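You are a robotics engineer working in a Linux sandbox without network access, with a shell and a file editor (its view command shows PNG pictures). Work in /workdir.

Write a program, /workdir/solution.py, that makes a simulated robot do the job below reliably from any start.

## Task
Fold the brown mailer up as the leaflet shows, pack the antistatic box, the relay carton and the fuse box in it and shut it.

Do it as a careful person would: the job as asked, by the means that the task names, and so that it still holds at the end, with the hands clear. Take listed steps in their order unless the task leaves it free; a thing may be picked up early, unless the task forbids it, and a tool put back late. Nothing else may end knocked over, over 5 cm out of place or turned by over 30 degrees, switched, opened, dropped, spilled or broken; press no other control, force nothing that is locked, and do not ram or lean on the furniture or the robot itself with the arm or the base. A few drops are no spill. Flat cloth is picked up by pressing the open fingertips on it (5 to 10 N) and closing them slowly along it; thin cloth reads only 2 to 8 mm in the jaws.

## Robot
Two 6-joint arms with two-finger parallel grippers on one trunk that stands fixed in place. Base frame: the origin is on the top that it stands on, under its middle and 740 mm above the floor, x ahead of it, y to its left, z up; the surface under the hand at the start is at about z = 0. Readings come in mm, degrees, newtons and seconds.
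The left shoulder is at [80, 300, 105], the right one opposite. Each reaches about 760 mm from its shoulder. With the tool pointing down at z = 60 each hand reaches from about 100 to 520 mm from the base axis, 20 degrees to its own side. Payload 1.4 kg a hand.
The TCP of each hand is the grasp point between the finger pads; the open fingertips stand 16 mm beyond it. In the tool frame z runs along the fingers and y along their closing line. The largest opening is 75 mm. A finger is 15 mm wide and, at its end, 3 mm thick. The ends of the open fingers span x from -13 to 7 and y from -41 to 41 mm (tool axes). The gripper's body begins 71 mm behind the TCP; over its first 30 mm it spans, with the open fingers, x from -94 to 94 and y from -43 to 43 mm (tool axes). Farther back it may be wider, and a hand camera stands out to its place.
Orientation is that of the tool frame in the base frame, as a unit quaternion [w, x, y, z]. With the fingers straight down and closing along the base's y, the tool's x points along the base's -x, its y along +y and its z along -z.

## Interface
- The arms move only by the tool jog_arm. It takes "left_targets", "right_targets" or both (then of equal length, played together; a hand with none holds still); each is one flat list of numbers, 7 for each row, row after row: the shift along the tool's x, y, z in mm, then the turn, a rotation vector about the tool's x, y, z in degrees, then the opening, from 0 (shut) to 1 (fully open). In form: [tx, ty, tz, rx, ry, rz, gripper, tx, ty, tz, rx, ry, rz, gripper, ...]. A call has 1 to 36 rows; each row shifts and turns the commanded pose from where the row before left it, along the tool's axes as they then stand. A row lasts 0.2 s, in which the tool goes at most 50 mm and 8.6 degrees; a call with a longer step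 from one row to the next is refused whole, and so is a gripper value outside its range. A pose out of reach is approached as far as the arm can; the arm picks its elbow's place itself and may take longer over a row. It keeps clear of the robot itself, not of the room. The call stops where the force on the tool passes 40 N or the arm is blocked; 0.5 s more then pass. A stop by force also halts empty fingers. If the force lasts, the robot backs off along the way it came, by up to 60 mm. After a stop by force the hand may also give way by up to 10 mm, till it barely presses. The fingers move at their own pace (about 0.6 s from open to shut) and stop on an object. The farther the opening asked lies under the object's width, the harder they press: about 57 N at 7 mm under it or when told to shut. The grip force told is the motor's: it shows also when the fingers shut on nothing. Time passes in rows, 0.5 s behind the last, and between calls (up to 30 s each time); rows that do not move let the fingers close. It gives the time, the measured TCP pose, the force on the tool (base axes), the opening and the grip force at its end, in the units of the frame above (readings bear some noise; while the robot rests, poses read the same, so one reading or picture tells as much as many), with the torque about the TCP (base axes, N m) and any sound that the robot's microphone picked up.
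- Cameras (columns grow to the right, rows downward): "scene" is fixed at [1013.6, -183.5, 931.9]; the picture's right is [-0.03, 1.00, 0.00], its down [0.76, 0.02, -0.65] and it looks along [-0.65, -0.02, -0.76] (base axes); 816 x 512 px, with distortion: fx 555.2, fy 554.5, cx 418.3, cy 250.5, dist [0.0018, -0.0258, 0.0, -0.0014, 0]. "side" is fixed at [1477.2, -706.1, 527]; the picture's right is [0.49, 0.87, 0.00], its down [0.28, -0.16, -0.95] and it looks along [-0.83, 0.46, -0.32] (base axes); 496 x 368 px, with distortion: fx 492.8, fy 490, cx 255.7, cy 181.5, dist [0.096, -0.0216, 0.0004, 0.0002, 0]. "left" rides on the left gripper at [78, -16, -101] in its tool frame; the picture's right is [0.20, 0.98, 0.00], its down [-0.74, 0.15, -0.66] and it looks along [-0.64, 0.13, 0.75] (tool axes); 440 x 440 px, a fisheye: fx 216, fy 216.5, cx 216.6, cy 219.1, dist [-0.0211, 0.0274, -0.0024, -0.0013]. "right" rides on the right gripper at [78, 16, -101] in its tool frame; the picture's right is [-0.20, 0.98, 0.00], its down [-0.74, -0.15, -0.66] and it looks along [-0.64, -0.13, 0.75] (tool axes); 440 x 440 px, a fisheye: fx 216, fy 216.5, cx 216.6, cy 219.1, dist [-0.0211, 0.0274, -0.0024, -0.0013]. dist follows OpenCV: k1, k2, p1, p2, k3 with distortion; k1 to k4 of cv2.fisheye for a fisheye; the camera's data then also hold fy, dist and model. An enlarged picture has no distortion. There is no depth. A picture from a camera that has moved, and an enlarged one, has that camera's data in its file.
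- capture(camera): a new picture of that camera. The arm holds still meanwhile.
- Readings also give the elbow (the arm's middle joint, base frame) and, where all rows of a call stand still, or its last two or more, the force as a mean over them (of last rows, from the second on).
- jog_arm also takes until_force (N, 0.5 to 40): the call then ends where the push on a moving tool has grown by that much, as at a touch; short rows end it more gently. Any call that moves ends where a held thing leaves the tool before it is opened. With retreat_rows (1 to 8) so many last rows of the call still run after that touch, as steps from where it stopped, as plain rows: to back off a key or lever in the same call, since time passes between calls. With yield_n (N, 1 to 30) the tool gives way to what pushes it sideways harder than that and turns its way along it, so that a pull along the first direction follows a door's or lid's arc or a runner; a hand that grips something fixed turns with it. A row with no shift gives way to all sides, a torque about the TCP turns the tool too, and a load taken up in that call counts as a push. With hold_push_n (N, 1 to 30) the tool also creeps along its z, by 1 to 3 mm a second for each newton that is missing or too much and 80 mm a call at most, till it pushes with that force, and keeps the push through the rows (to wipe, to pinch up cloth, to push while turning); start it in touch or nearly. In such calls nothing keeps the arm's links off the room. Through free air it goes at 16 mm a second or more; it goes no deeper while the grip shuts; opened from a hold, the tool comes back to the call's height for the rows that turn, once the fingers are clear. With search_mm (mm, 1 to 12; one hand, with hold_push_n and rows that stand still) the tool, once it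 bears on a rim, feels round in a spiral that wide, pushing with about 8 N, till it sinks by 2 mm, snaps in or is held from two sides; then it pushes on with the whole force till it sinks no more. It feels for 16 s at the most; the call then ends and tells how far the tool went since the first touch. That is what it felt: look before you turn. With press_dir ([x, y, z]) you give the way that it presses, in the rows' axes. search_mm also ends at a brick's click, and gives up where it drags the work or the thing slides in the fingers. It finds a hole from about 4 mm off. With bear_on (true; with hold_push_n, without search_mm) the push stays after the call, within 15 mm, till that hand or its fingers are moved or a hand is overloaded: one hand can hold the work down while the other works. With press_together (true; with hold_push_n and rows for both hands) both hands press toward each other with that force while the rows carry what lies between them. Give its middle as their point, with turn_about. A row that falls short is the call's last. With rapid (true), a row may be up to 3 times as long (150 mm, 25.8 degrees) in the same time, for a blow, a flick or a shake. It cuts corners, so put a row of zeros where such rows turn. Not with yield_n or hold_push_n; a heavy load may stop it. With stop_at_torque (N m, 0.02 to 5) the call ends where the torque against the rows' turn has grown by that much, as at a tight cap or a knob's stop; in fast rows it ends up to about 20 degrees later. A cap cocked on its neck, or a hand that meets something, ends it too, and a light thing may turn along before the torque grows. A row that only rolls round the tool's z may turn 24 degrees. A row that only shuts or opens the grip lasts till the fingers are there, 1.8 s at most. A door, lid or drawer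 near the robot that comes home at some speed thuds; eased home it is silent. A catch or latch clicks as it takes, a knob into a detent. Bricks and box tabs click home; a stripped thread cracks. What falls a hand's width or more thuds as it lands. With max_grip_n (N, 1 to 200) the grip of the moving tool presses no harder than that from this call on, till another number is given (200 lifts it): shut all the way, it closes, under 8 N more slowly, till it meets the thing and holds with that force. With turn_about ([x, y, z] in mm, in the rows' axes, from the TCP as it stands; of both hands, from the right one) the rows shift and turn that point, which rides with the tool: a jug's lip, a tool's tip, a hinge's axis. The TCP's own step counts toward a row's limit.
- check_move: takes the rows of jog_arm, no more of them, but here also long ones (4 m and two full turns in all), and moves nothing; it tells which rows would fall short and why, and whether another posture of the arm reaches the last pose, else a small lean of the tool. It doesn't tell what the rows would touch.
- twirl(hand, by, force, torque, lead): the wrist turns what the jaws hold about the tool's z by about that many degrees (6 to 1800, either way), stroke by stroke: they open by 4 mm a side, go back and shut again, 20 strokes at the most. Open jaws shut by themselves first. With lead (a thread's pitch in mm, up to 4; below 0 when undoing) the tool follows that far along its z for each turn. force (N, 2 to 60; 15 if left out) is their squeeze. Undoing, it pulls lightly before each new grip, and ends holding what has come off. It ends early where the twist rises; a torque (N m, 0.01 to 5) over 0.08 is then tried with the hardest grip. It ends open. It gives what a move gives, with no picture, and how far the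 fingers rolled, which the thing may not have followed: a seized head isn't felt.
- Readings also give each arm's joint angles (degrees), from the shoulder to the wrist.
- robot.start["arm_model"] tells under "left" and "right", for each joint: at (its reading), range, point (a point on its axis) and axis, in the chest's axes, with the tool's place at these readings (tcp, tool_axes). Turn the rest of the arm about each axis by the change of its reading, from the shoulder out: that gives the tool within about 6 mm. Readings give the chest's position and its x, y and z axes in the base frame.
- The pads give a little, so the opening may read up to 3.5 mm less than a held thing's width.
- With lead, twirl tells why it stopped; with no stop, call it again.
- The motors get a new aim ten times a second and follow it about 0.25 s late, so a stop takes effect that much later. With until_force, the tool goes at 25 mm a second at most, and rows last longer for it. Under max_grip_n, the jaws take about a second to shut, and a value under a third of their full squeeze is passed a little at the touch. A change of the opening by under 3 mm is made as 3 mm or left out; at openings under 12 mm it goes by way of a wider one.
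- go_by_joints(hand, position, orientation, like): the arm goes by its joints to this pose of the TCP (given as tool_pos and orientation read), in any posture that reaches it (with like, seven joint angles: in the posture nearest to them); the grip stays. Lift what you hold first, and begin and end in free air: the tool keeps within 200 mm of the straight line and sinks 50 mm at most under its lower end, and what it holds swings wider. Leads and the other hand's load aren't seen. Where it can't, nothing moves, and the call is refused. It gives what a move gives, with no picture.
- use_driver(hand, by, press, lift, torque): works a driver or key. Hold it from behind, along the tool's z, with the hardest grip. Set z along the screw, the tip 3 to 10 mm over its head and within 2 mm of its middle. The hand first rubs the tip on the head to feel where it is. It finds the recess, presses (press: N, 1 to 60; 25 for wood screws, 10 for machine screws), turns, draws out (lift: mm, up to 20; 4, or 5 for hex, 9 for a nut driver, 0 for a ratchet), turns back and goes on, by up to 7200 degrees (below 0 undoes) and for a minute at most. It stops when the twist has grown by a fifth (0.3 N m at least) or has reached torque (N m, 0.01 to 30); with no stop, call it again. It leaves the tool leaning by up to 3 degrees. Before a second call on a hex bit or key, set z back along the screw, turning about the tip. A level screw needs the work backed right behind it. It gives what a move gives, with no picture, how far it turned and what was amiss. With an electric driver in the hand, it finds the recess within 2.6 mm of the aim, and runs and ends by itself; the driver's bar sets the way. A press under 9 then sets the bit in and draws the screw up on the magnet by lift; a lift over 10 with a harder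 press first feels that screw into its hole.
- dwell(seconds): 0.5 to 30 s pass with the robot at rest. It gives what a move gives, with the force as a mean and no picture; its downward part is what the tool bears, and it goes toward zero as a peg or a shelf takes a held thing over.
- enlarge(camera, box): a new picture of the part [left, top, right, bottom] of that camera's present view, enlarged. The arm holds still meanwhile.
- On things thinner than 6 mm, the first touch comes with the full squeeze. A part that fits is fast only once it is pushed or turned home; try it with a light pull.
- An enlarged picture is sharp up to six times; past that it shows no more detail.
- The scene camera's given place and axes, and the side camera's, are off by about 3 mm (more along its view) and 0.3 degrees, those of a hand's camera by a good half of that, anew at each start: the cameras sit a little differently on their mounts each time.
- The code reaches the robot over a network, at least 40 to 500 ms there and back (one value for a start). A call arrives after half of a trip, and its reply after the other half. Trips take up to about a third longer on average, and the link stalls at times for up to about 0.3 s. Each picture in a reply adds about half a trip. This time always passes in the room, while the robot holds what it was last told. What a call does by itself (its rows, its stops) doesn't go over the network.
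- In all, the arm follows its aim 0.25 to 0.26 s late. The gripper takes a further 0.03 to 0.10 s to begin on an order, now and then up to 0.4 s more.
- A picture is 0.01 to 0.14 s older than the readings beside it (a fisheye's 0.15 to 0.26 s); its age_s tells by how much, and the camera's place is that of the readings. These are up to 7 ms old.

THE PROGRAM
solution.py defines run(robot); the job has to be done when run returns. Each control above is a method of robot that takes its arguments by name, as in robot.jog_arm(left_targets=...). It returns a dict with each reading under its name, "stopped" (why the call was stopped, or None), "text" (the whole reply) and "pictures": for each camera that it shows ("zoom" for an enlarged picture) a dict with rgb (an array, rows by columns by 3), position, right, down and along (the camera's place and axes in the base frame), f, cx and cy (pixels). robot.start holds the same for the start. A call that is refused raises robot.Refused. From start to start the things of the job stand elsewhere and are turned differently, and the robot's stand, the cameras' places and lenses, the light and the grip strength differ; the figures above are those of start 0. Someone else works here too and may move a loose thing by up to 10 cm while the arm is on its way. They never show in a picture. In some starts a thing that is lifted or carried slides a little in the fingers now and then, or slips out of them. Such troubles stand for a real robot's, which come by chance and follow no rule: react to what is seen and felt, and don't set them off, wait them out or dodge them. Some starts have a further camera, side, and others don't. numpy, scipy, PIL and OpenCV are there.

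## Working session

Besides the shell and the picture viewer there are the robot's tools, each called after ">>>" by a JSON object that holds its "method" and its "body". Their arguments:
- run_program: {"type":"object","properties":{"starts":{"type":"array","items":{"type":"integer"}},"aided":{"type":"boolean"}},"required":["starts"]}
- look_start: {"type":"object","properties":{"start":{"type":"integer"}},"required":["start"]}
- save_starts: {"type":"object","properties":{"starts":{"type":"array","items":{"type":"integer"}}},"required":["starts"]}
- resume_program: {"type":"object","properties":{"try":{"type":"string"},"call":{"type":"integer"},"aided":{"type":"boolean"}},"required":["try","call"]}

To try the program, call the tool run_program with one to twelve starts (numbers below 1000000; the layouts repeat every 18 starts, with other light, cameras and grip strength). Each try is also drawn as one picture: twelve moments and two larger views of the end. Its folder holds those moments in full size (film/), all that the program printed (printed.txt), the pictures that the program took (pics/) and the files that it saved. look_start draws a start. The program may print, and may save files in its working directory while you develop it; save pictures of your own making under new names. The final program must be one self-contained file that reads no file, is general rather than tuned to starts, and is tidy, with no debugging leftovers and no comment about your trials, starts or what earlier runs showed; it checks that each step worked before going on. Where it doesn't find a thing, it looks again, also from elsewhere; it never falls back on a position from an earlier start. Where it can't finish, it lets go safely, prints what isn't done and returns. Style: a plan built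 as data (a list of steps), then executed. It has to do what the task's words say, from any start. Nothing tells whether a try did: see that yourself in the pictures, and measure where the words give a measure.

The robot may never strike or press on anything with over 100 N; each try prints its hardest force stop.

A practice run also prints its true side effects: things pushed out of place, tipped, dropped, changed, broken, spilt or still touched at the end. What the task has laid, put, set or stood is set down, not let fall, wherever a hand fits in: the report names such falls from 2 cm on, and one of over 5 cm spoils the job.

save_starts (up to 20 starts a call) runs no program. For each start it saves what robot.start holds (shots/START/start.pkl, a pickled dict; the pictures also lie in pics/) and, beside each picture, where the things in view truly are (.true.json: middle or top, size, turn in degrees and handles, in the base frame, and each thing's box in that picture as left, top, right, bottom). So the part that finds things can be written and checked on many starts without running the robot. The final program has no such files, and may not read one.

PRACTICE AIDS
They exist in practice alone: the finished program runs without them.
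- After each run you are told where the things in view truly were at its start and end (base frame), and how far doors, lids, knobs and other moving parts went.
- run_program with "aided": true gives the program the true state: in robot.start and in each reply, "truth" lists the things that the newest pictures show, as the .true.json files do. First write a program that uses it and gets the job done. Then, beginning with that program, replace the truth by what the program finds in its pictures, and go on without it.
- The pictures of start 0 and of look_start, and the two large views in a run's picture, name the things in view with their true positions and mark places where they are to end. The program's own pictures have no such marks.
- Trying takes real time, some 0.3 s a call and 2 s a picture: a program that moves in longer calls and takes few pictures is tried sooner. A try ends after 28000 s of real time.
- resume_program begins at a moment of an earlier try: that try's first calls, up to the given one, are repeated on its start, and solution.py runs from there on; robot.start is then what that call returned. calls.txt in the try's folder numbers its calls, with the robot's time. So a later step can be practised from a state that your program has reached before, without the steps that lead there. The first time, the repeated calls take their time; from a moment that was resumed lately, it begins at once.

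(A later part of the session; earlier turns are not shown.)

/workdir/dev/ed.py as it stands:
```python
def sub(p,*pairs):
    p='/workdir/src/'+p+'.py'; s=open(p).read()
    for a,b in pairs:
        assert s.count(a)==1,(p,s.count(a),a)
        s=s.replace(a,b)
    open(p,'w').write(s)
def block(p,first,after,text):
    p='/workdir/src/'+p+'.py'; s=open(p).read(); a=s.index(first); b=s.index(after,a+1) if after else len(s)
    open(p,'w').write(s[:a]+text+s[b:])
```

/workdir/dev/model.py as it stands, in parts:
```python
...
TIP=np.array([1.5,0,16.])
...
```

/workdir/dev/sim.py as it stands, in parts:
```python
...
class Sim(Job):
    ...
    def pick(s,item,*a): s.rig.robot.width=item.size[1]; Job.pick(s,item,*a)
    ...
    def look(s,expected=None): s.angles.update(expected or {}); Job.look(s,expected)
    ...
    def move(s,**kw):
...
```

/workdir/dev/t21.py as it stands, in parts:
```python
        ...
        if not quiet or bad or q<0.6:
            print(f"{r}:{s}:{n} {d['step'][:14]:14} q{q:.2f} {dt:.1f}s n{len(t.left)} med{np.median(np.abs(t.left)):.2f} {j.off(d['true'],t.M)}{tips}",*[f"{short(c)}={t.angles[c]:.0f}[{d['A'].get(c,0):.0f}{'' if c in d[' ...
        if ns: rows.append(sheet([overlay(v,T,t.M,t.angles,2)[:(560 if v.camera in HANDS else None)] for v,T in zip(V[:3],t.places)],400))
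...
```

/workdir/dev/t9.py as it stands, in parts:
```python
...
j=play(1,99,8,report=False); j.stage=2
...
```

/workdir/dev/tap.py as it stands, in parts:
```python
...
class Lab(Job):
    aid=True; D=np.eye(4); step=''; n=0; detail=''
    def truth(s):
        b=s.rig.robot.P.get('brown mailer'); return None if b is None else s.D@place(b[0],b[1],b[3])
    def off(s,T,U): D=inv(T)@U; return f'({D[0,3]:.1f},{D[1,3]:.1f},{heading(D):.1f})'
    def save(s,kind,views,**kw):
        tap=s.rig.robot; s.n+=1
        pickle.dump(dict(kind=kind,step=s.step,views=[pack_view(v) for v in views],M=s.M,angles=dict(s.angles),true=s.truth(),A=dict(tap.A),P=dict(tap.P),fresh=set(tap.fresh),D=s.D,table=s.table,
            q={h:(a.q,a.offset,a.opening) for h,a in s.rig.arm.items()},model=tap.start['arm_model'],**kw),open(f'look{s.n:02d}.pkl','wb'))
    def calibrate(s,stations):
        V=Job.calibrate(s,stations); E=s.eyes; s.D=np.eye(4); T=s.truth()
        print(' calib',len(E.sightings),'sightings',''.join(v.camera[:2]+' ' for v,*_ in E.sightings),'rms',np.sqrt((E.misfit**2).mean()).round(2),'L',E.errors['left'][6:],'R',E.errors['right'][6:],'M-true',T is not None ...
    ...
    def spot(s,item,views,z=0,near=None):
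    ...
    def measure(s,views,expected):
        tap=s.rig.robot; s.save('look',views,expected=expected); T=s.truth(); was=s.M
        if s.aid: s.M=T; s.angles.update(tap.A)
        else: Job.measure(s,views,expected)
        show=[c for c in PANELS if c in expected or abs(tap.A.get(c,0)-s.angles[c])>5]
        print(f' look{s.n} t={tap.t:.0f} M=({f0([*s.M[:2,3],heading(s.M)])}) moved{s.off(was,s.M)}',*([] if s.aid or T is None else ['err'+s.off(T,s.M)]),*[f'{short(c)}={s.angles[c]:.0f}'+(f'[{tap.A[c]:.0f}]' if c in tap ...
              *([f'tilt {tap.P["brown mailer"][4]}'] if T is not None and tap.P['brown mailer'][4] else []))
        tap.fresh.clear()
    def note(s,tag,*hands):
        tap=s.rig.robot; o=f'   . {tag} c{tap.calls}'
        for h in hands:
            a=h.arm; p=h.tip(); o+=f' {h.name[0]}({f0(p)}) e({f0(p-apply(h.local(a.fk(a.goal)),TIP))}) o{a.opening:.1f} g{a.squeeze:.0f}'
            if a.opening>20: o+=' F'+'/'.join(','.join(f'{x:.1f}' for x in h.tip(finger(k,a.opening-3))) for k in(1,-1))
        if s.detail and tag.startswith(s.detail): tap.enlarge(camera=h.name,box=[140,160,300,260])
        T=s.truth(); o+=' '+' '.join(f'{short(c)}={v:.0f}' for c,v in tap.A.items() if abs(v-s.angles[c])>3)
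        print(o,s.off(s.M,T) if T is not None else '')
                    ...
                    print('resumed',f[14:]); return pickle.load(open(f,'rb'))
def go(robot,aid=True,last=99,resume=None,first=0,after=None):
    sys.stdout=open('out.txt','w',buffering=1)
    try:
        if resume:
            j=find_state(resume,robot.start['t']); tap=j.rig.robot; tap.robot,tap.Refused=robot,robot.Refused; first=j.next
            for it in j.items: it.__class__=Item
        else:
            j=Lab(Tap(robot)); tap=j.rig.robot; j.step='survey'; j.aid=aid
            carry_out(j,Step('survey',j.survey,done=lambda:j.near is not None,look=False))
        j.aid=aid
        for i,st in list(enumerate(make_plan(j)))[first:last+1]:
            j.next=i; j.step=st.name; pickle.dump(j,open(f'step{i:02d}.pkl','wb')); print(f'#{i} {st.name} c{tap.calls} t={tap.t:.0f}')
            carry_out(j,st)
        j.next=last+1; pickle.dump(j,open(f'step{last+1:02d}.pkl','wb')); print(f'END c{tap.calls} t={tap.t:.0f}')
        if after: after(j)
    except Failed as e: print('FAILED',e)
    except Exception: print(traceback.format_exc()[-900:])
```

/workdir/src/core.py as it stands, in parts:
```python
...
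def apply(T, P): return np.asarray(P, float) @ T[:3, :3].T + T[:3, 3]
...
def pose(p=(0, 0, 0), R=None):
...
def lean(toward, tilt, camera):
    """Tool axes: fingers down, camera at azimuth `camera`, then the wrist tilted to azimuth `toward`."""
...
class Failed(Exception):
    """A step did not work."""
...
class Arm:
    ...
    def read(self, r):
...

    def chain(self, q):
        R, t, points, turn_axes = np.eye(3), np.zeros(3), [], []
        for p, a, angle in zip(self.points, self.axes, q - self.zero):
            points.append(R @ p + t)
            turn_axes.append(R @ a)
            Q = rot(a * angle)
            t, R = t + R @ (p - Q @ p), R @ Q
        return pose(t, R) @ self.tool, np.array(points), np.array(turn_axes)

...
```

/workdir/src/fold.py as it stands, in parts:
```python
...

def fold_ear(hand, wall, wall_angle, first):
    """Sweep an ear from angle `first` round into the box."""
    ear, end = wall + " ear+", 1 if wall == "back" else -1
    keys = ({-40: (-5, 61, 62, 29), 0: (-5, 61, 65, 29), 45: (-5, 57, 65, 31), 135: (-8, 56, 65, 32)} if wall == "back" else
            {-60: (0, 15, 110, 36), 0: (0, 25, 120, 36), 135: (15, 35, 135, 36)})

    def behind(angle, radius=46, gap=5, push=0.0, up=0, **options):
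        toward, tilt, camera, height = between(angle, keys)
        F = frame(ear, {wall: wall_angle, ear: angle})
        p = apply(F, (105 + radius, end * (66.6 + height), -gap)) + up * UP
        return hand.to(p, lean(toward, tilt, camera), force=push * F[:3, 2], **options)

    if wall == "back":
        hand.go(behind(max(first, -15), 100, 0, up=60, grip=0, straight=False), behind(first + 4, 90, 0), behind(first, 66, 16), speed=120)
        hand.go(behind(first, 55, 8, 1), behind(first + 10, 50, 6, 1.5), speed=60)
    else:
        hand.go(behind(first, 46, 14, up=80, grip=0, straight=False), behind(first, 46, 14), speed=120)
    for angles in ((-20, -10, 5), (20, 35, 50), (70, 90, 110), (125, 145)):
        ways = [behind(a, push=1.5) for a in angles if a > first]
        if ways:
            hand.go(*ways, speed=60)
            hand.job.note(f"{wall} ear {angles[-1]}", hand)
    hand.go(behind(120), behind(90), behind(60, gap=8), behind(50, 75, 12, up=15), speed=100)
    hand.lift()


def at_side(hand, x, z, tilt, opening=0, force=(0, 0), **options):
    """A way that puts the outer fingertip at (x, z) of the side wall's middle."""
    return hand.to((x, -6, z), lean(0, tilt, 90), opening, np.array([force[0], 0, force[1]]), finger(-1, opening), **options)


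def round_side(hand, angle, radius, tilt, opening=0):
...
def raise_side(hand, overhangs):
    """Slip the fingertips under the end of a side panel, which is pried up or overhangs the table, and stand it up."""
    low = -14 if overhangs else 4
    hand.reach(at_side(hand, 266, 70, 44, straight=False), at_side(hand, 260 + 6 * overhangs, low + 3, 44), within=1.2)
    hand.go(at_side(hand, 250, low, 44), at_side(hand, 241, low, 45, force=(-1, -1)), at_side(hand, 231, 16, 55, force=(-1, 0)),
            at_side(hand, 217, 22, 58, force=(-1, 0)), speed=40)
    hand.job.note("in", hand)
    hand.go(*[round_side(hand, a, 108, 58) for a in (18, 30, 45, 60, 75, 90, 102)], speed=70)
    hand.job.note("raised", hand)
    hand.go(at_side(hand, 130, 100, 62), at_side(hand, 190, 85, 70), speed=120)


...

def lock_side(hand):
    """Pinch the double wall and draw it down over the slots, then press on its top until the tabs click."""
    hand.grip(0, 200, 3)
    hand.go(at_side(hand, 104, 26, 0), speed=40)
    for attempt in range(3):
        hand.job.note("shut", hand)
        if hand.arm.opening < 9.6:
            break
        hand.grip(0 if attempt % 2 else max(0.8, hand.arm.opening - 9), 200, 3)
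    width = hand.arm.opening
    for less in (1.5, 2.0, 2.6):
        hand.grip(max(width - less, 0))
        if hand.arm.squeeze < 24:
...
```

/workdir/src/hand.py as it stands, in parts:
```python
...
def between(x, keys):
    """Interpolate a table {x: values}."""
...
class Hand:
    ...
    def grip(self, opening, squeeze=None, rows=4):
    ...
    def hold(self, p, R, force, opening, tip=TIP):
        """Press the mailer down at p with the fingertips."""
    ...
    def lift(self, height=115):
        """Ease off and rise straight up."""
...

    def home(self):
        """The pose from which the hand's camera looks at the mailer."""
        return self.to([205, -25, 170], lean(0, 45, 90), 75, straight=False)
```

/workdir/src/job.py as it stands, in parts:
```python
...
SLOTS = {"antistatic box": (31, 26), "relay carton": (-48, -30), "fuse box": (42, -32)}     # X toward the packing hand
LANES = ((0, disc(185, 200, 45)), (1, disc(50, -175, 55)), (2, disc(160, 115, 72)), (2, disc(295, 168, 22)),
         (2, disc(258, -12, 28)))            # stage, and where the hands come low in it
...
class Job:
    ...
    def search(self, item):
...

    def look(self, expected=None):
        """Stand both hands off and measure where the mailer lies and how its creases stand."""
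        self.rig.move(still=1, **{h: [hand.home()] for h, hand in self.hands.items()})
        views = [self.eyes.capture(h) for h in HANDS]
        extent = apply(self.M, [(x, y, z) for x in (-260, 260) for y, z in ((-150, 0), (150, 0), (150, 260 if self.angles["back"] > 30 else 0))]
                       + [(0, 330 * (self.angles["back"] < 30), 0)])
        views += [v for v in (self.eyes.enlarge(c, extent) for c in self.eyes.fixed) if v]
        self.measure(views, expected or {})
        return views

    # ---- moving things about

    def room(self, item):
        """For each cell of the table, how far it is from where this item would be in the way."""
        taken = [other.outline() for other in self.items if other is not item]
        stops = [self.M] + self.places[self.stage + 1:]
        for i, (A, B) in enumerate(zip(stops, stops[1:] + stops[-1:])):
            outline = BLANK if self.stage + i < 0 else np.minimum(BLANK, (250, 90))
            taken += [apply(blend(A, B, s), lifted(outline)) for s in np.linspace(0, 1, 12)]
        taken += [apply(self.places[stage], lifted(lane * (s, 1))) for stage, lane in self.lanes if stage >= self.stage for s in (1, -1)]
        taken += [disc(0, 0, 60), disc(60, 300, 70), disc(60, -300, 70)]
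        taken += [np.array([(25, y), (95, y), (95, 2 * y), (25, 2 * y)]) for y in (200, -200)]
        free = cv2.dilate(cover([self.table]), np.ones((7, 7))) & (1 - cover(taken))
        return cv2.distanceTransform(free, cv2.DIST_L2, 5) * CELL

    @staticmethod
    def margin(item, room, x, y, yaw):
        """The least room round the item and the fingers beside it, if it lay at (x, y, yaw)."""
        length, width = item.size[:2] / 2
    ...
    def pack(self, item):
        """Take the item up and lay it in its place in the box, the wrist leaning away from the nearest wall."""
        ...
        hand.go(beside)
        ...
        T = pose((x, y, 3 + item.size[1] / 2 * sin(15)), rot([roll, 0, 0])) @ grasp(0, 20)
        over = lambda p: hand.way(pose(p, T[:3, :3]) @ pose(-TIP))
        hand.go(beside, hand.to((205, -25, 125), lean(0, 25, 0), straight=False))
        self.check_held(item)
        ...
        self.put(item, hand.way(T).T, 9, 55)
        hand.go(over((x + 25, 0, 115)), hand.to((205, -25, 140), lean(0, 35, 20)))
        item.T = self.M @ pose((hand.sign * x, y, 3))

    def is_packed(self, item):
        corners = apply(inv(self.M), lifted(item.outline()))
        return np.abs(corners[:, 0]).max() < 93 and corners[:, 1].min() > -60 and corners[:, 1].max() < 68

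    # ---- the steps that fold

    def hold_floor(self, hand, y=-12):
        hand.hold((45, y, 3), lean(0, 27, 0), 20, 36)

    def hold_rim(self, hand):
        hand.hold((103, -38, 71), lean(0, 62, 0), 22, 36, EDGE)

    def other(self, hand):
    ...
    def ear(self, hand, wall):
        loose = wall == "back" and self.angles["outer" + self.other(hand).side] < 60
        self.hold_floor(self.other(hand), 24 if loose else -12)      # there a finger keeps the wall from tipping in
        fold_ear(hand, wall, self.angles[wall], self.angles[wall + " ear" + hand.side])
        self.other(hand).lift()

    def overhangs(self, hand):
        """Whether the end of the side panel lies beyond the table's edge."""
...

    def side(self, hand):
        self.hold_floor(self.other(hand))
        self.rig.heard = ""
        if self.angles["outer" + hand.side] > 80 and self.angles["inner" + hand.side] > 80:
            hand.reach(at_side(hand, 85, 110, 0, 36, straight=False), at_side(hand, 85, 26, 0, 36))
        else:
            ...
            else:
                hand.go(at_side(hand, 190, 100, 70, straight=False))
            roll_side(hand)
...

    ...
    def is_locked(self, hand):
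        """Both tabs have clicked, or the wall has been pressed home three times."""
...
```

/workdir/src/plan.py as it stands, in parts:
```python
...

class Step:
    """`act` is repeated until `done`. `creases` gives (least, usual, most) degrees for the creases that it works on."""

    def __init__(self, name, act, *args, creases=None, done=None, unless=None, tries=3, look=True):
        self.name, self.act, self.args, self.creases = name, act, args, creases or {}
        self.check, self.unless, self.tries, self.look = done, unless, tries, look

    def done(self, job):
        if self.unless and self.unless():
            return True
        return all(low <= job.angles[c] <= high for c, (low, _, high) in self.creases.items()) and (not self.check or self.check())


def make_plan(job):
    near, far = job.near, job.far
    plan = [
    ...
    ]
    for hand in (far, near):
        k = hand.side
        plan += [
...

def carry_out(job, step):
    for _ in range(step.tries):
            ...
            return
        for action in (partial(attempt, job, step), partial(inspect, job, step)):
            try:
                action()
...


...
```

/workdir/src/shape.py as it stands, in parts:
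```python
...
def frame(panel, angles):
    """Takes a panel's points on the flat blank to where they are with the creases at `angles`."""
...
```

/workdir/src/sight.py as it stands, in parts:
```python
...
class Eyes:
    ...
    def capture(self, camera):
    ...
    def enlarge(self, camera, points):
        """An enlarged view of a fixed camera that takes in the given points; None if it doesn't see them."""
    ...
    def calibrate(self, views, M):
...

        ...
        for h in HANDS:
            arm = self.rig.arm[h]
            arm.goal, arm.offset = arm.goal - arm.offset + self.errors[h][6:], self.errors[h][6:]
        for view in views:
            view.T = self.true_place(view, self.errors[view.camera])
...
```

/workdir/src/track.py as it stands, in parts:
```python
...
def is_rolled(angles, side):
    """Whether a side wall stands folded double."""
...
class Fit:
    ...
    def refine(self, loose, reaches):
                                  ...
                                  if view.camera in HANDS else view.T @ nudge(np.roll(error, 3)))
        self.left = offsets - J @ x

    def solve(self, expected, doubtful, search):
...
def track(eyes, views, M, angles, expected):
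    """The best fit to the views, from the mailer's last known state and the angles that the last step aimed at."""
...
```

```bash
cd /workdir/dev; cp -r ../src ../dev/src_062; python - <<'EOF'
from ed import *
sub('track',("        self.left = offsets - J @ x\n",""))
sub('core',('''    def chain(self, q):''','''    def correct(self, offset):
        self.goal, self.offset = self.goal - self.offset + offset, offset

    def chain(self, q):'''))
sub('sight',('''            arm = self.rig.arm[h]
            arm.goal, arm.offset = arm.goal - arm.offset + self.errors[h][6:], self.errors[h][6:]
''','''            self.rig.arm[h].correct(self.errors[h][6:])
'''))
sub('hand',('''    def home(self):
        """The pose from which the hand's camera looks at the mailer."""
        return self.to([205, -25, 170], lean(0, 45, 90), 75, straight=False)
''','''    def home(self, farther=0):
        """The pose from which the hand's camera looks at the mailer."""
        return self.to([205 + farther, -25, 170 + farther / 2], lean(0, 45, 90), 75, straight=False)
'''))
block('job','    def look(self','    # ---- moving things about','''    def look(self, expected=None):
        """Stand both hands off and measure where the mailer lies and how its creases stand."""
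        for farther in (0, 50, 0):
            self.rig.move(still=1, **{h: [hand.home(farther)] for h, hand in self.hands.items()})
            upright = self.angles["back"] > 30 or "back" in (expected or {})
            extent = apply(self.M, [(x, y, 0) for x in (-260, 260) for y in (-150, 150)] + [(0, 150, 260 * upright), (0, 330 * (self.angles["back"] < 30), 0)])
            views = [self.eyes.capture(h) for h in HANDS] + [self.eyes.enlarge(c, extent) for c in self.eyes.fixed]
            if self.measure([view for view in views if view], expected or {}):
                return
        raise Failed("the mailer can't be made out")

    def measure(self, views, expected):
        locked = [hand.side for hand in self.hands.values() if self.is_locked(hand)]
        angles = {**self.angles, **{crease + side: angle for side in locked for crease, angle in LOCKED.items()}}
        fit = track(self.eyes, views, self.M, angles, expected)
        self.note(f"share {fit.share:.2f}")
        if fit.share < 0.5:
            return False
        for item in filter(self.is_in_box, self.items):
            item.T = fit.M @ inv(self.M) @ item.T
        self.M = fit.M
        self.angles.update(fit.angles)
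        for h, hand in self.hands.items():
            hand.arm.correct(self.eyes.errors[h][6:] + fit.errors[h])
            self.locks[hand.side] *= is_rolled(self.angles, hand.side)
        return True

''')
sub('job',('''LANES = (''','''LOCKED = {"outer": 90, "top": 80, "inner": 99}
LANES = ('''),
('''        hand.go(over((x + 25, 0, 115)), hand.to((205, -25, 140), lean(0, 35, 20)))
        item.T = self.M @ pose((hand.sign * x, y, 3))

''','''        item.T = self.M @ pose((hand.sign * x, y, 3))
        hand.go(over((x - 5, 0, 110), 75), still=2)
        seen = self.spot(item, [self.eyes.capture(hand.name)], 3, item.T[:3, 3])
        hand.go(over((x + 35, 0, 120)), hand.to((205, -25, 140), lean(0, 35, 20)))
        if not seen:
            self.search(item)

    def is_in_box(self, item):
        return self.stage == 2 and (np.abs(apply(inv(self.M), item.T[:3, 3])[:2]) < (100, 65)).all()

'''),
("        over = lambda p: hand.way(pose(p, T[:3, :3]) @ pose(-TIP))\n","        over = lambda p, opening=None: hand.to(p, T[:3, :3], opening)\n"),
('''        hand.hold((103, -38, 71), lean(0, 62, 0), 22, 36, EDGE)
''','''        for x in (95, 87):
            hand.hold((x, -38, 68), lean(0, 62, 0), 20, 36, EDGE)
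            self.note("rim", hand)
            if hand.lag()[2] > -12:
                return
            hand.lift()
        raise Failed("the hand slips off the side wall")
'''))
block('fold','def fold_ear(','def at_side(','''def fold_ear(hand, wall, wall_angle, first, last):
    """Sweep an ear from angle `first` round into the box, and on to angle `last`."""
    ear, end = wall + " ear+", 1 if wall == "back" else -1
    keys = ({-40: (-5, 61, 62, 29), 0: (-5, 61, 65, 29), 45: (-5, 57, 65, 31), 135: (-8, 56, 65, 32)} if wall == "back" else
            {-60: (0, 15, 110, 36), 0: (0, 25, 120, 36), 135: (15, 35, 135, 34)})
    grips = {-38: (60, 18), -20: (54.5, 17), 0: (49, 14), 20: (46, 8), 35: (46, 5)} if wall == "back" else {0: (46, 5)}

    def behind(angle, out=0, off=0, push=0.0, up=0, **options):
        (toward, tilt, camera, height), (radius, gap) = between(angle, keys), between(angle, grips)
        F = frame(ear, {wall: wall_angle, ear: angle})
        p = apply(F, (105 + radius + out, end * (66.6 + height), -gap - off)) + up * UP
        return hand.to(p, lean(toward, tilt, camera), force=push * F[:3, 2], **options)

    if wall == "back" and first < 40:
        hand.go(behind(max(first, -15), 48, -15, up=60, grip=0, straight=False), behind(first, 32, -4), behind(first, 6, 12), speed=120)
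    else:
        hand.go(behind(first, 0, 12, up=80 - 35 * (wall == "back"), grip=0, straight=False), behind(first, 0, 12), speed=120)
    hand.go(behind(first), speed=60)
    for angles in ((-30, -20, -10, 0), (20, 35, 50), (70, 90, 110), (130, 150, last)):
        ways = [behind(a, push=1.5) for a in angles if a > first]
        if ways:
            hand.go(*ways, speed=60)
            hand.job.note(f"{wall} ear {angles[-1]}", hand)
    hand.go(behind(145), behind(120), behind(90), behind(65, 0, 3), behind(55, 29, 7, up=15), speed=100)
    hand.lift()


''')
sub('job',('''        loose = wall == "back" and self.angles["outer" + self.other(hand).side] < 60
        self.hold_floor(self.other(hand), 24 if loose else -12)      # there a finger keeps the wall from tipping in
        fold_ear(hand, wall, self.angles[wall], self.angles[wall + " ear" + hand.side])
''','''        loose = not is_rolled(self.angles, self.other(hand).side)
        self.hold_floor(self.other(hand), 24 if loose and wall == "back" else -12)      # there a finger keeps the wall from tipping in
        fold_ear(hand, wall, self.angles[wall], self.angles[wall + " ear" + hand.side], 170 if loose else 163)
'''),
('''        if self.angles["outer" + hand.side] > 80 and self.angles["inner" + hand.side] > 80:
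''','''        if is_rolled(self.angles, hand.side):
'''),('at_side(hand, 190, 100, 70, straight=False)','at_side(hand, 195, 110, 70, 66, straight=False)'))
block('fold','    hand.go(*[round_side(hand, a, 108, 58)','def lock_side(','''    for angle, tilt in ((18, 58), (28, 66), (40, 72), (55, 70), (75, 64), (95, 58)):
        x, _, z = hand.tip()
        hand.go(round_side(hand, angle, max(106, np.hypot(x - 108, z) - 5), tilt), speed=70)
        hand.job.note(f"raise {angle}", hand)
    hand.go(at_side(hand, 135, 105, 62), at_side(hand, 195, 90, 70), speed=120)


def roll_side(hand):
    """Push the panel over near its end, which loads the ears least, while the other finger comes down outside the wall."""
    hand.go(at_side(hand, 200, 85, 70, 66), speed=120, still=3)
    hand.go(*[at_side(hand, x, z, tilt, 66, (-1, 0)) for x, z, tilt in ((176, 90, 70), (146, 102, 68), (108, 110, 64))], speed=60)
    hand.job.note("again", hand)
    roll = ((90, 108, 57, 66, -2, -1), (73, 100, 47, 66, -2, -2), (62, 86, 33, 66, -1, -3), (57, 69, 20, 66, -0.5, -3.5),
            (59, 55, 14, 64, 0, -4), (68, 43, 9, 54, 0, -4))
    for first, shift in ((0, 0), (2, 6), (2, -6)):
        for x, z, tilt, opening, *force in roll[first:]:
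            hand.go(at_side(hand, x + shift, z, tilt, opening, force), speed=50)
            hand.job.note(f"over {z}", hand)
        if hand.lag()[2] < 15:
            break
        hand.go(at_side(hand, 70, 92, 35, 66), speed=50, still=2)
    else:
        raise Failed("the inner wall doesn't go down")
    hand.go(*[at_side(hand, x, z, tilt, opening, (-1, -5)) for x, z, tilt, opening in ((76, 32, 5, 42), (81, 24, 0, 34), (83, 18, -6, 32))], speed=40)
    hand.job.note("in", hand)


''')
sub('fold',('''    hand.grip(0, 200, 3)
    hand.go(at_side(hand, 104, 26, 0), speed=40)
''','''    if hand.grip(0, 200, 4) < 5:
        raise Failed("the double wall is not in the fingers")
    hand.go(at_side(hand, 104, 26, 0), speed=40)
'''))
block('plan','class Step:','def make_plan(','''class Step:
    """`act` is repeated until `done`. `creases` gives (least, usual, most) degrees for the creases that it works on,
    and `needs` the earlier steps that must still hold."""

    def __init__(self, name, act, *args, creases=None, done=None, unless=None, needs=(), tries=3, look=True):
        self.name, self.act, self.args, self.creases = name, act, args, creases or {}
        self.check, self.unless, self.needs, self.tries, self.look = done, unless, needs, tries, look

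    def done(self, job):
        if self.unless and self.unless():
            return True
        return all(low <= job.angles[c] <= high for c, (low, _, high) in self.creases.items()) and (not self.check or self.check())


''')
block('plan','    for hand in (far, near):','def carry_out(','''    walls = []
    for hand in (far, near):
        k = hand.side
        before = [
            Step("fold a back ear in", job.ear, hand, "back", creases={"back ear" + k: (72, 84, 120)}),
            Step("fold a front ear in", job.ear, hand, "front", creases={"front ear" + k: (72, 84, 120)}),
            Step("pry up a side panel", pry, hand, (250, -35), (1, 0), 67, (0, 1), 40, creases={"inner" + k: (7, 13, 120)},
                 unless=partial(job.is_loose, hand)),
        ]
        walls.append(Step("roll a side wall over and lock it", job.side, hand, done=partial(job.is_locked, hand), needs=before, tries=4,
                          creases={crease + k: (-180, angle, 180) for crease, angle in {**LOCKED, "front ear": 90, "back ear": 90}.items()}))
        plan += before + walls[-1:]
    plan += [Step("pack the " + item.name, job.pack, item, done=partial(job.is_packed, item), needs=walls, tries=5) for item in job.items]
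    flaps = [
        Step("crease a lid wing", job.on_lid, near, crease_wing, creases={"wing" + near.side: (84, 92, 115)}),
        Step("crease the tuck flap", job.on_lid, far, crease_tuck, creases={"tuck": (40, 57, 100)}),
        Step("crease a lid wing", job.on_lid, far, crease_wing, creases={"wing" + far.side: (84, 92, 115)}),
    ]
    return plan + flaps + [Step("shut the lid", job.shut, creases={"lid": (84, 91, 100), "tuck": (-180, 89, 180)}, needs=walls + flaps)]


''')
sub('plan',('''            return
        for action''','''            return
        for earlier in step.needs:
            carry_out(job, earlier)
        for action'''))
sub('job',('''    def side(self, hand):''','''    def is_loose(self, hand):
        """Whether fingers can get under the end of the side panel."""
        ends = [apply(frame("inner" + hand.side, self.angles), (248 * hand.sign, 0, 0))[2], self.angles["outer" + hand.side] - 15]
        return self.overhangs(hand) or max(ends) > 10

    def side(self, hand):'''))
s=open('tap.py').read()
s=s.replace("""        if s.aid: s.M=T; s.angles.update(tap.A)
        else: Job.measure(s,views,expected)
""","""        ok=True
        if s.aid: s.M=T; s.angles.update(tap.A)
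        else: ok=Job.measure(s,views,expected)
""").replace("        tap.fresh.clear()\n","        tap.fresh.clear(); return ok\n")
s=s.replace("""        tap=s.rig.robot; o=f'   . {tag} c{tap.calls}'
""","""        tap=s.rig.robot
        if tag.startswith('share'): s.share=tag[6:]; return
        if s.probe and hands and not tag.startswith(('press','top','shut','pry')): h=hands[0]; tap.fresh.clear(); s.save('probe',[s.eyes.capture(h.name)],tag=tag,bend=h.arm.bend,goal=h.arm.goal,command=h.arm.command)
        o=f'   . {tag} c{tap.calls}'
""").replace("detail=''","detail=''; probe=False; share=''").replace("first=0,after=None):","first=0,after=None,probe=False):").replace("        j.aid=aid\n","        j.aid=aid; j.probe=probe\n").replace("print(f' look{s.n} t={tap.t:.0f} M","print(f' look{s.n} {s.share} t={tap.t:.0f} M")
s=s.replace("f'look{s.n:02d}.pkl'","f'{\"probe\" if kind==\"probe\" else \"look\"}{s.n:02d}.pkl'").replace("T=s.truth(); was=s.M","T=s.truth(); was=s.M").replace("abs(tap.A.get(c,0)-s.angles[c])>5]","(c in tap.fresh and abs(tap.A.get(c,0)-s.angles[c])>6 and not(c[-1] in'+-' and is_rolled(s.angles,c[-1]) and 'wing' not in c))]")
open('tap.py','w').write(s)
EOF
sed -i 's/ n{len(t.left)} med{np.median(np.abs(t.left)):.2f}//' t21.py; cat sim.py | head -70; cat t9.py | head -40
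```

```text
"""offline: perfect arms and perfect sight; reports clearances with the detailed hull model"""
import sys,time,copy; sys.path[:0]=['/workdir/src']; sys.path.append('/workdir/dev')
from plan import *; import gt, model
np.set_printoptions(suppress=True,precision=1,linewidth=200)
OLD=lambda A:{k.replace('front ear','fear').replace('back ear','bear'):v for k,v in A.items()}
LOW=[]
class Fake:
    class Refused(Exception): pass
    def __init__(s,n): s.start=gt.start(n); s.t=0; s.width=2
    def jog_arm(s,**kw):
        r=dict(stopped=None,text='')
        for h in HANDS:
            if h+'_targets' in kw:
                R=np.reshape(kw[h+'_targets'],(-1,7)); n=len(R)
                if np.linalg.norm(R[:,:3],axis=1).max()>50 or np.linalg.norm(R[:,3:6],axis=1).max()>8.6: print('  ROW TOO LONG',np.linalg.norm(R[:,:3],axis=1).max(),np.linalg.norm(R[:,3:6],axis=1).max())
            a=s.job.rig.arm[h]; q=a.goal-a.offset; T=a.fk(q); x,y,z,w=Rotation.from_matrix(T[:3,:3]).as_quat()
            r.update({h+'_tool_pos':list(T[:3,3]),h+'_orientation':[w,x,y,z],h+'_joint angles':list(np.insert(q,2,0)),h+'_opening':max(a.grip,s.width),h+'_finger_force':14})
        s.t+=0.2*n+0.6; return r
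class Sim(Job):
    def __init__(s,n,report=True,jitter=0):
        f=Fake(n); f.job=s; Job.__init__(s,f); s.n=n; s.packing=False; s.report=report; s.trace={h:[] for h in HANDS}; s.count=0; s.tag=''; s.jit=jitter
        for h in HANDS:
            def row(q,bend,a=s.rig.arm[h],h=h): s.trace[h].append((q,a.grip)); return Arm.row(a,q,bend)
            s.rig.arm[h].row=row
        s.rig.move=s.move; s.eyes.capture=lambda c:s.v; s.eyes.enlarge=lambda *a:None; s.eyes.calibrate=lambda v,M:s.M
        s.v=s.eyes.view('scene',f.start['pictures']['scene']); s.T=gt.truth(n)
    def spot(s,item,views,z=0,near=None):
        if item.T is None: x,y,z,a=s.T[item.name]; item.T=place(x+s.jit*np.random.randn(),y+s.jit*np.random.randn(),a)
        return True
    def pick(s,item,*a): s.rig.robot.width=item.size[1]; Job.pick(s,item,*a)
    def put(s,*a): Job.put(s,*a); s.rig.robot.width=2
    def measure(s,views,expected): s.angles.update(expected)
    def look(s,expected=None): s.angles.update(expected or {}); Job.look(s,expected)
    def note(s,tag,*a):
        s.tag=tag; w=tag.split(); k=a[0].side if a else ''
        if w[0]=='tuck': s.angles['tuck']=min(57,int(w[1]))
        if w[0]=='wing': s.angles['wing'+k]=min(90,int(w[1])+30)
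        if w[0]=='front' and w[1]!='ear': s.angles['front']=min(90,int(w[1])+5)
        if w[1:2]==['ear']: s.angles[w[0]+' ear'+k]=min(77,int(w[2])+10)
        if w[0]=='back' and w[1]!='ear': s.angles.update(back=int(w[1]),lid=int(w[2]))
        if w[0]=='lid' and len(w)>1: s.angles['lid']=int(w[1])
        if w[0]=='raised': s.angles['outer'+k]=50
        if w[0]=='again': s.angles.update({'outer'+k:90,'top'+k:80,'inner'+k:100})
    def move(s,**kw):
        for h in HANDS: s.trace[h].clear()
        Rig.move(s.rig,**kw); s.count+=1
        if not s.report or s.M is None: return
        A=s.rig.arm; n=max(map(len,s.trace.values())); I=sorted({*range(0,n,2),n-1}); P={h:{i:model.parts(h,*(s.trace[h][i] if s.trace[h] else (A[h].goal,A[h].grip))) for i in I} for h in HANDS}
        for h in HANDS:
            if h not in kw: continue
            LOW.extend((s.stage,*p,s.count) for i in I for nm,H,T in P[h][i] if nm not in('foot','upper') for p in model.tf(T,H.P) if p[2]<27 and s.stage>=0 and not s.packing)
            free=any(not w.straight for w in kw[h]); o=[]; other=P['left' if h=='right' else 'right']; shape=OLD(s.angles)
            for name,fn,lim in(('card',lambda i:model.card(P[h][i],s.M,shape,skip=('tipP','tipM')),8 if free else 0),('floor',lambda i:model.floor(P[h][i]),10),('own',lambda i:model.own(P[h][i]),25),('other',lambda i:model.gap(P[h][i],other[i]+model.MAST),22)):
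                v,i=min((fn(i),i) for i in I)
                if v[0]<lim: o.append(f'{name}{v}@{i+1}/{n}')
            w=kw[h][-1]
            if w.T is not None:
                F=A[h].fk(A[h].goal); e=np.linalg.norm(rotvec((inv(w.T)@F)[:3,:3])); d=np.linalg.norm(apply(F,w.tip)-apply(w.T,w.tip))
                if e>5 or d>1.5: o.append(f'off {e:.0f}deg {d:.0f}mm q={A[h].goal.round()}')
            if o: print(f'  [{s.count} {s.tag}]',h[0],'FREE' if free else '',' '.join(o).replace("'",''))
import job as JOB
FB=JOB.find_blank
def play(n,first=0,last=99,report=True,jitter=0):
    JOB.find_blank=FB; j=Sim(n,report and first==0,jitter); j.survey(); P=make_plan(j); JOB.find_blank=lambda v:(None,0)
    for i,st in enumerate(P[:last+1]):
        j.report=report and i>=first; j.rig.robot.width=60 if st.act is pry else 2; j.tag=''; j.packing=st.name.startswith('pack')
        if j.report: print(i,st.name,f't={j.rig.robot.t:.0f}')
        carry_out(j,st)
    return j
if __name__=='__main__': play(*map(int,sys.argv[1:]))
from sim import *
j=play(1,99,8,report=False); j.stage=2
import model
def test(h,keys,A):
    out=[]; k=h.side
    for ang,rad,gap in((-38,66,16),(-38,55,8),(-28,50,6),(-10,46,5),(5,46,5),(35,46,5),(70,46,5),(110,46,5),(145,46,5)):
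        toward,tilt,camera,height=between(ang,keys); F=frame('back ear+',{'back':A['back'],'back ear+':ang})
        w=h.to(apply(F,(105+rad,66.6+height,-gap)),lean(toward,tilt,camera)); q=h.arm.posture(w.T); P=model.parts(h.name,q,0)
        S=OLD({**j.angles,**A,'wing+':6,'wing-':6})
        c=model.card(P,j.M,S,skip=(),names=['wing'+k,'lid'])
        out.append(f'{ang}:{c[0]}{c[1][0]}/{model.floor(P)[0]}/{h.arm.miss(q,w.T):.0f}')
    print(h.name[0],*A.values(),' '.join(out))
K0={-40: (-5, 58, 32, 31), 0: (-5, 58, 45, 32), 45: (-5, 56, 65, 32), 135: (-8, 56, 65, 32)}
for K in (K0,{-40: (-5, 62, 55, 28), 0: (-5, 62, 60, 28), 45: (-5, 58, 65, 30), 135: (-8, 56, 65, 32)},{-40: (-5, 60, 75, 28), 0: (-5, 60, 75, 28), 45: (-5, 58, 75, 30), 135: (-8, 56, 65, 32)},{-40: (0, 64, 90, 26), 0: (0, 64, 90, 26), 45: (-5, 58, 75, 30), 135: (-8, 56, 65, 32)},{-40: (10, 64, 90, 26), 0: (5, 64, 90, 26), 45: (-5, 60, 75, 28), 135: (-8, 58, 65, 30)}):
    print(K)
    for h in (j.far,j.near):
      for A in(dict(back=83,lid=-14),dict(back=78,lid=-21),dict(back=92,lid=-14)): test(h,K,A)
```

```bash
cd /workdir/dev; python - <<'EOF'
s=open('sim.py').read()
s=s.replace("def measure(s,views,expected): s.angles.update(expected)","def measure(s,views,expected): s.angles.update(expected); return True")
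s=s.replace("if w[0]=='raised': s.angles['outer'+k]=50","if w[0]=='raise': s.angles['outer'+k]=50\n        if w[0]=='in': s.rig.robot.width=8.5")
s=s.replace("    def pick(s,","    def side(s,h): Job.side(s,h); s.locks[h.side]=2\n    def pick(s,")
open('sim.py','w').write(s)
EOF
export OMP_NUM_THREADS=1 OPENBLAS_NUM_THREADS=1; (python sim.py 5 9 23 > /tmp/a.txt 2>&1 & python sim.py 1 9 23 > /tmp/b.txt 2>&1; wait); cut -c1-170 /tmp/a.txt /tmp/b.txt
```

```text
9 fold a back ear in t=294
  [125 ] r FREE card(7, finger/lid)@17/17
  [127 ] l FREE card(-3, finger/bear+)@13/13 own(18, cam/foot)@11/13
  [128 ] l  card(-1, finger/bear+)@1/2
  [131 back ear 50] l  card(-6, finger/bear+)@5/6
  [132 back ear 110] l  card(-11, finger/bear+)@5/6
  [133 back ear 170] l  card(-10, finger/bear+)@1/10
10 fold a front ear in t=322
  [141 ] l FREE card(4, finger/fear+)@10/10
  [144 front ear 0] l  card(-1, finger/fear+)@5/5
  [145 front ear 50] l  card(-7, finger/fear+)@6/6
  [146 front ear 110] l  card(-8, finger/fear+)@3/6
  [147 front ear 170] l  card(-9, finger/fear+)@1/10
11 pry up a side panel t=350
12 roll a side wall over and lock it t=350
  [160 raise 40] l  card(-2, finger/inner+)@3/3
  [161 raise 55] l  card(-5, finger/inner+)@1/3
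  [163 raise 95] l  card(-5, finger/inner+)@3/5
  [172 over 43] l  card(-6, finger/front)@4/4 other(12, wrist/wrist)@4/4
  [173 in] l  card(-8, finger/inner+)@1/1 other(12, wrist/wrist)@1/1
  [174 in] l  card(-7, finger/fear+)@1/3 other(14, wrist/wrist)@1/3
  [175 shut] l  card(-3, finger/fear+)@1/1
  [176 shut] l  card(-10, finger/front)@13/13
  [177 down] l  card(-9, finger/front)@1/2
13 fold a back ear in t=409
  [190 ] r FREE card(-3, finger/bear-)@13/13 own(13, cam/foot)@13/13
  [191 ] r  card(-1, finger/bear-)@1/2 own(19, cam/foot)@1/2
  [194 back ear 50] r  card(-6, finger/bear-)@5/6
  [195 back ear 110] r  card(-11, finger/bear-)@5/5
  [196 back ear 163] r  card(-11, finger/bear-)@1/10
14 fold a front ear in t=438
  [204 ] r FREE card(4, finger/fear-)@10/10
  [207 front ear 0] r  card(-1, finger/fear-)@6/6
  [208 front ear 50] r  card(-7, finger/fear-)@6/6
  [209 front ear 110] r  card(-8, finger/fear-)@3/5
  [210 front ear 163] r  card(-9, finger/fear-)@1/10
15 pry up a side panel t=466
16 roll a side wall over and lock it t=483
  [232 raise 55] r  card(-8, finger/inner-)@3/3
  [233 raise 75] r  card(-4, finger/inner-)@1/3
  [234 raise 95] r  card(-5, finger/inner-)@3/5
  [236 raise 95] r  card(-5, finger/inner-)@5/10
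  [243 over 43] r  card(-6, finger/front)@4/4
  [244 in] r  card(-8, finger/inner-)@1/1
  [245 in] r  card(-7, finger/fear-)@1/3
  [246 shut] r  card(-3, finger/fear-)@1/1
  [247 shut] r  card(-10, finger/front)@11/11
  [248 down] r  card(-8, finger/front)@1/1
17 pack the antistatic box t=540
18 pack the relay carton t=571
19 pack the fuse box t=603
20 crease a lid wing t=634
  [309 rim] r FREE card(-1, finger/wing-)@17/17 own(19, finger/foot)@15/17 off 4deg 2mm q=[ -12.  -32.  147.   70.   21. -116.]
  [310 rim] r  card(-2, finger/wing-)@1/3
  [314 wing 105] r  card(-8, finger/wing-)@4/4
  [315 wing 135] r  card(-8, finger/wing-)@1/1
  [316 wing 135] r  card(-9, finger/wing-)@1/1
  [317 pinch] r  card(-8, finger/wing-)@1/1
  [318 pinch] r  off 11deg 1mm q=[ -19.  -26.  138.   72.   24. -116.]
21 crease the tuck flap t=664
  [324 rim] l FREE off 6deg 1mm q=[ 26. -32. 157. -46.  22. -10.]
  [332 tuck 115] l  off 7deg 1mm q=[  4. -28. 144.  -9.  11.  22.]
22 crease a lid wing t=696
  [338 rim] l FREE card(3, finger/wing+)@19/19 off 9deg 1mm q=[ 10. -32. 149.  39.  20. -83.]
  [339 rim] l  off 5deg 1mm q=[ 11. -32. 148.  30.  23. -75.]
  [343 wing 105] l  card(-8, finger/wing+)@4/4
  [344 wing 135] l  card(-8, finger/wing+)@1/1
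  [345 wing 135] l  card(-8, finger/wing+)@1/1
  [346 pinch] l  card(-8, finger/wing+)@1/1
  [347 pinch] l  card(-6, finger/wing+)@1/9
23 shut the lid t=727
  [355 rim] l  card(-7, rail/tuck)@5/5
  [356 rim] l  card(-13, finger/lid)@3/4
  [357 rim] l  card(-13, rail/tuck)@1/3
  [358 lid] l  card(-13, rail/tuck)@1/2
  [359 fold 57] l  card(-13, rail/tuck)@1/3
  [360 fold 72] l  card(-12, rail/tuck)@1/2
  [361 fold 87] l  card(-9, finger/tuck)@1/2
  [365 lid 26] l  card(-13, finger/tuck)@1/3
  [366 lid 35] l  card(-13, rail/tuck)@2/2
  [367 lid 43] l  card(-13, rail/tuck)@2/2
  [368 lid 52] l  card(-13, rail/tuck)@2/2
  [370 lid 61] l  card(-12, rail/tuck)@2/2
  [371 lid 70] l  card(-9, finger/tuck)@1/3
  [372 open 38] l  card(-6, finger/tuck)@1/3
  [373 open 52] l  card(-2, finger/lid)@3/3
  [374 open 70] l  card(-5, finger/lid)@3/3
  [375 down 90] l  card(-9, finger/lid)@2/2
  [376 down 80] l  card(-10, finger/lid)@1/1
  [377 down 71] l  card(-10, finger/lid)@1/2
  [378 down 71] l  card(-10, finger/lid)@1/4
  [379 down 71] l  card(-4, finger/lid)@1/3
9 fold a back ear in t=268
  [114 ] l FREE card(7, finger/lid)@17/17
  [116 ] r FREE card(-3, finger/bear-)@13/13 own(21, cam/foot)@11/13
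  [117 ] r  card(-1, finger/bear-)@1/2
  [120 back ear 50] r  card(-6, finger/bear-)@5/6
  [121 back ear 110] r  card(-11, finger/bear-)@5/6
  [122 back ear 170] r  card(-10, finger/bear-)@1/10
10 fold a front ear in t=297
  [130 ] r FREE card(4, finger/fear-)@10/10
  [133 front ear 0] r  card(-1, finger/fear-)@5/5
  [134 front ear 50] r  card(-7, finger/fear-)@6/6
  [135 front ear 110] r  card(-9, finger/fear-)@6/6
  [136 front ear 170] r  card(-9, finger/fear-)@1/10
11 pry up a side panel t=325
12 roll a side wall over and lock it t=341
  [158 raise 55] r  card(-8, finger/inner-)@3/3
  [159 raise 75] r  card(-4, finger/inner-)@1/3
  [160 raise 95] r  card(-5, finger/inner-)@3/5
  [162 raise 95] r  card(-5, finger/inner-)@5/10
  [169 over 43] r  card(-6, finger/front)@4/4
  [170 in] r  card(-8, finger/inner-)@1/1
  [171 in] r  card(-7, finger/fear-)@1/3
  [172 shut] r  card(-3, finger/fear-)@1/1
  [173 shut] r  card(-10, finger/front)@13/13
  [174 down] r  card(-9, finger/front)@1/2
13 fold a back ear in t=399
  [187 ] l FREE card(-3, finger/bear+)@13/13 own(11, cam/foot)@11/13
  [188 ] l  card(-1, finger/bear+)@1/2 own(20, cam/foot)@1/2
  [191 back ear 50] l  card(-6, finger/bear+)@5/6
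  [192 back ear 110] l  card(-11, finger/bear+)@5/5
  [193 back ear 163] l  card(-11, finger/bear+)@1/10
14 fold a front ear in t=428
  [201 ] l FREE card(4, finger/fear+)@10/10
  [204 front ear 0] l  card(-1, finger/fear+)@6/6
  [205 front ear 50] l  card(-7, finger/fear+)@6/6
  [206 front ear 110] l  card(-9, finger/front)@5/5
  [207 front ear 163] l  card(-9, finger/fear+)@1/10
15 pry up a side panel t=457
16 roll a side wall over and lock it t=473
  [229 raise 55] l  card(-8, finger/inner+)@3/3
  [230 raise 75] l  card(-4, finger/inner+)@1/3
  [231 raise 95] l  card(-5, finger/inner+)@3/5
  [233 raise 95] l  card(-4, finger/inner+)@5/10
  [240 over 43] l  card(-6, finger/front)@4/4 other(17, wrist/wrist)@4/4
  [241 in] l  card(-8, finger/inner+)@1/1 other(17, wrist/wrist)@1/1
  [242 in] l  card(-7, finger/fear+)@1/3
  [243 shut] l  card(-3, finger/fear+)@1/1
  [244 shut] l  card(-10, finger/front)@11/11
  [245 down] l  card(-8, finger/front)@1/1
17 pack the antistatic box t=530
18 pack the relay carton t=558
19 pack the fuse box t=588
20 crease a lid wing t=618
  [306 rim] l FREE card(-1, finger/wing+)@17/17 own(20, finger/foot)@15/17 off 4deg 2mm q=[ -12.  -32.  147.   70.   21. -116.]
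  [307 rim] l  card(-2, finger/wing+)@1/3
  [311 wing 105] l  card(-8, finger/wing+)@4/4
  [312 wing 135] l  card(-8, finger/wing+)@1/1
  [313 wing 135] l  card(-9, finger/wing+)@1/1
  [314 pinch] l  card(-8, finger/wing+)@1/1
  [315 pinch] l  off 11deg 1mm q=[ -19.  -26.  138.   72.   24. -116.]
21 crease the tuck flap t=648
  [321 rim] r FREE off 6deg 1mm q=[ 26. -32. 157. -46.  22. -10.]
  [329 tuck 115] r  off 7deg 1mm q=[  4. -28. 144. -10.  11.  22.]
22 crease a lid wing t=681
  [335 rim] r FREE card(3, finger/wing-)@19/19 off 9deg 1mm q=[ 10. -32. 149.  38.  20. -83.]
  [336 rim] r  off 5deg 1mm q=[ 11. -32. 148.  30.  23. -74.]
  [340 wing 105] r  card(-8, finger/wing-)@4/4
  [341 wing 135] r  card(-8, finger/wing-)@1/1
  [342 wing 135] r  card(-8, finger/wing-)@1/1
  [343 pinch] r  card(-8, finger/wing-)@1/1
  [344 pinch] r  card(-5, finger/wing-)@1/9
23 shut the lid t=711
  [352 rim] r  card(-7, finger/lid)@5/5
  [353 rim] r  card(-13, rail/tuck)@4/4
  [354 rim] r  card(-13, rail/tuck)@1/3
  [355 lid] r  card(-13, rail/tuck)@1/2
  [356 fold 57] r  card(-13, rail/tuck)@1/3
  [357 fold 72] r  card(-12, rail/tuck)@1/2
  [358 fold 87] r  card(-9, finger/tuck)@1/2
  [362 lid 26] r  card(-13, finger/tuck)@1/3
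  [363 lid 35] r  card(-13, rail/tuck)@2/2
  [364 lid 43] r  card(-13, rail/tuck)@2/2
  [365 lid 52] r  card(-12, rail/tuck)@2/2
  [367 lid 61] r  card(-12, rail/tuck)@2/2
  [368 lid 70] r  card(-9, finger/tuck)@1/3
  [369 open 38] r  card(-5, finger/tuck)@1/3
  [370 open 52] r  card(-3, finger/lid)@3/3
  [371 open 70] r  card(-5, finger/lid)@3/3
  [372 down 90] r  card(-9, finger/lid)@2/2
  [373 down 80] r  card(-10, finger/lid)@1/1
  [374 down 71] r  card(-10, finger/lid)@1/2
  [375 down 71] r  card(-10, finger/lid)@1/4
  [376 down 71] r  card(-4, finger/lid)@1/3
```

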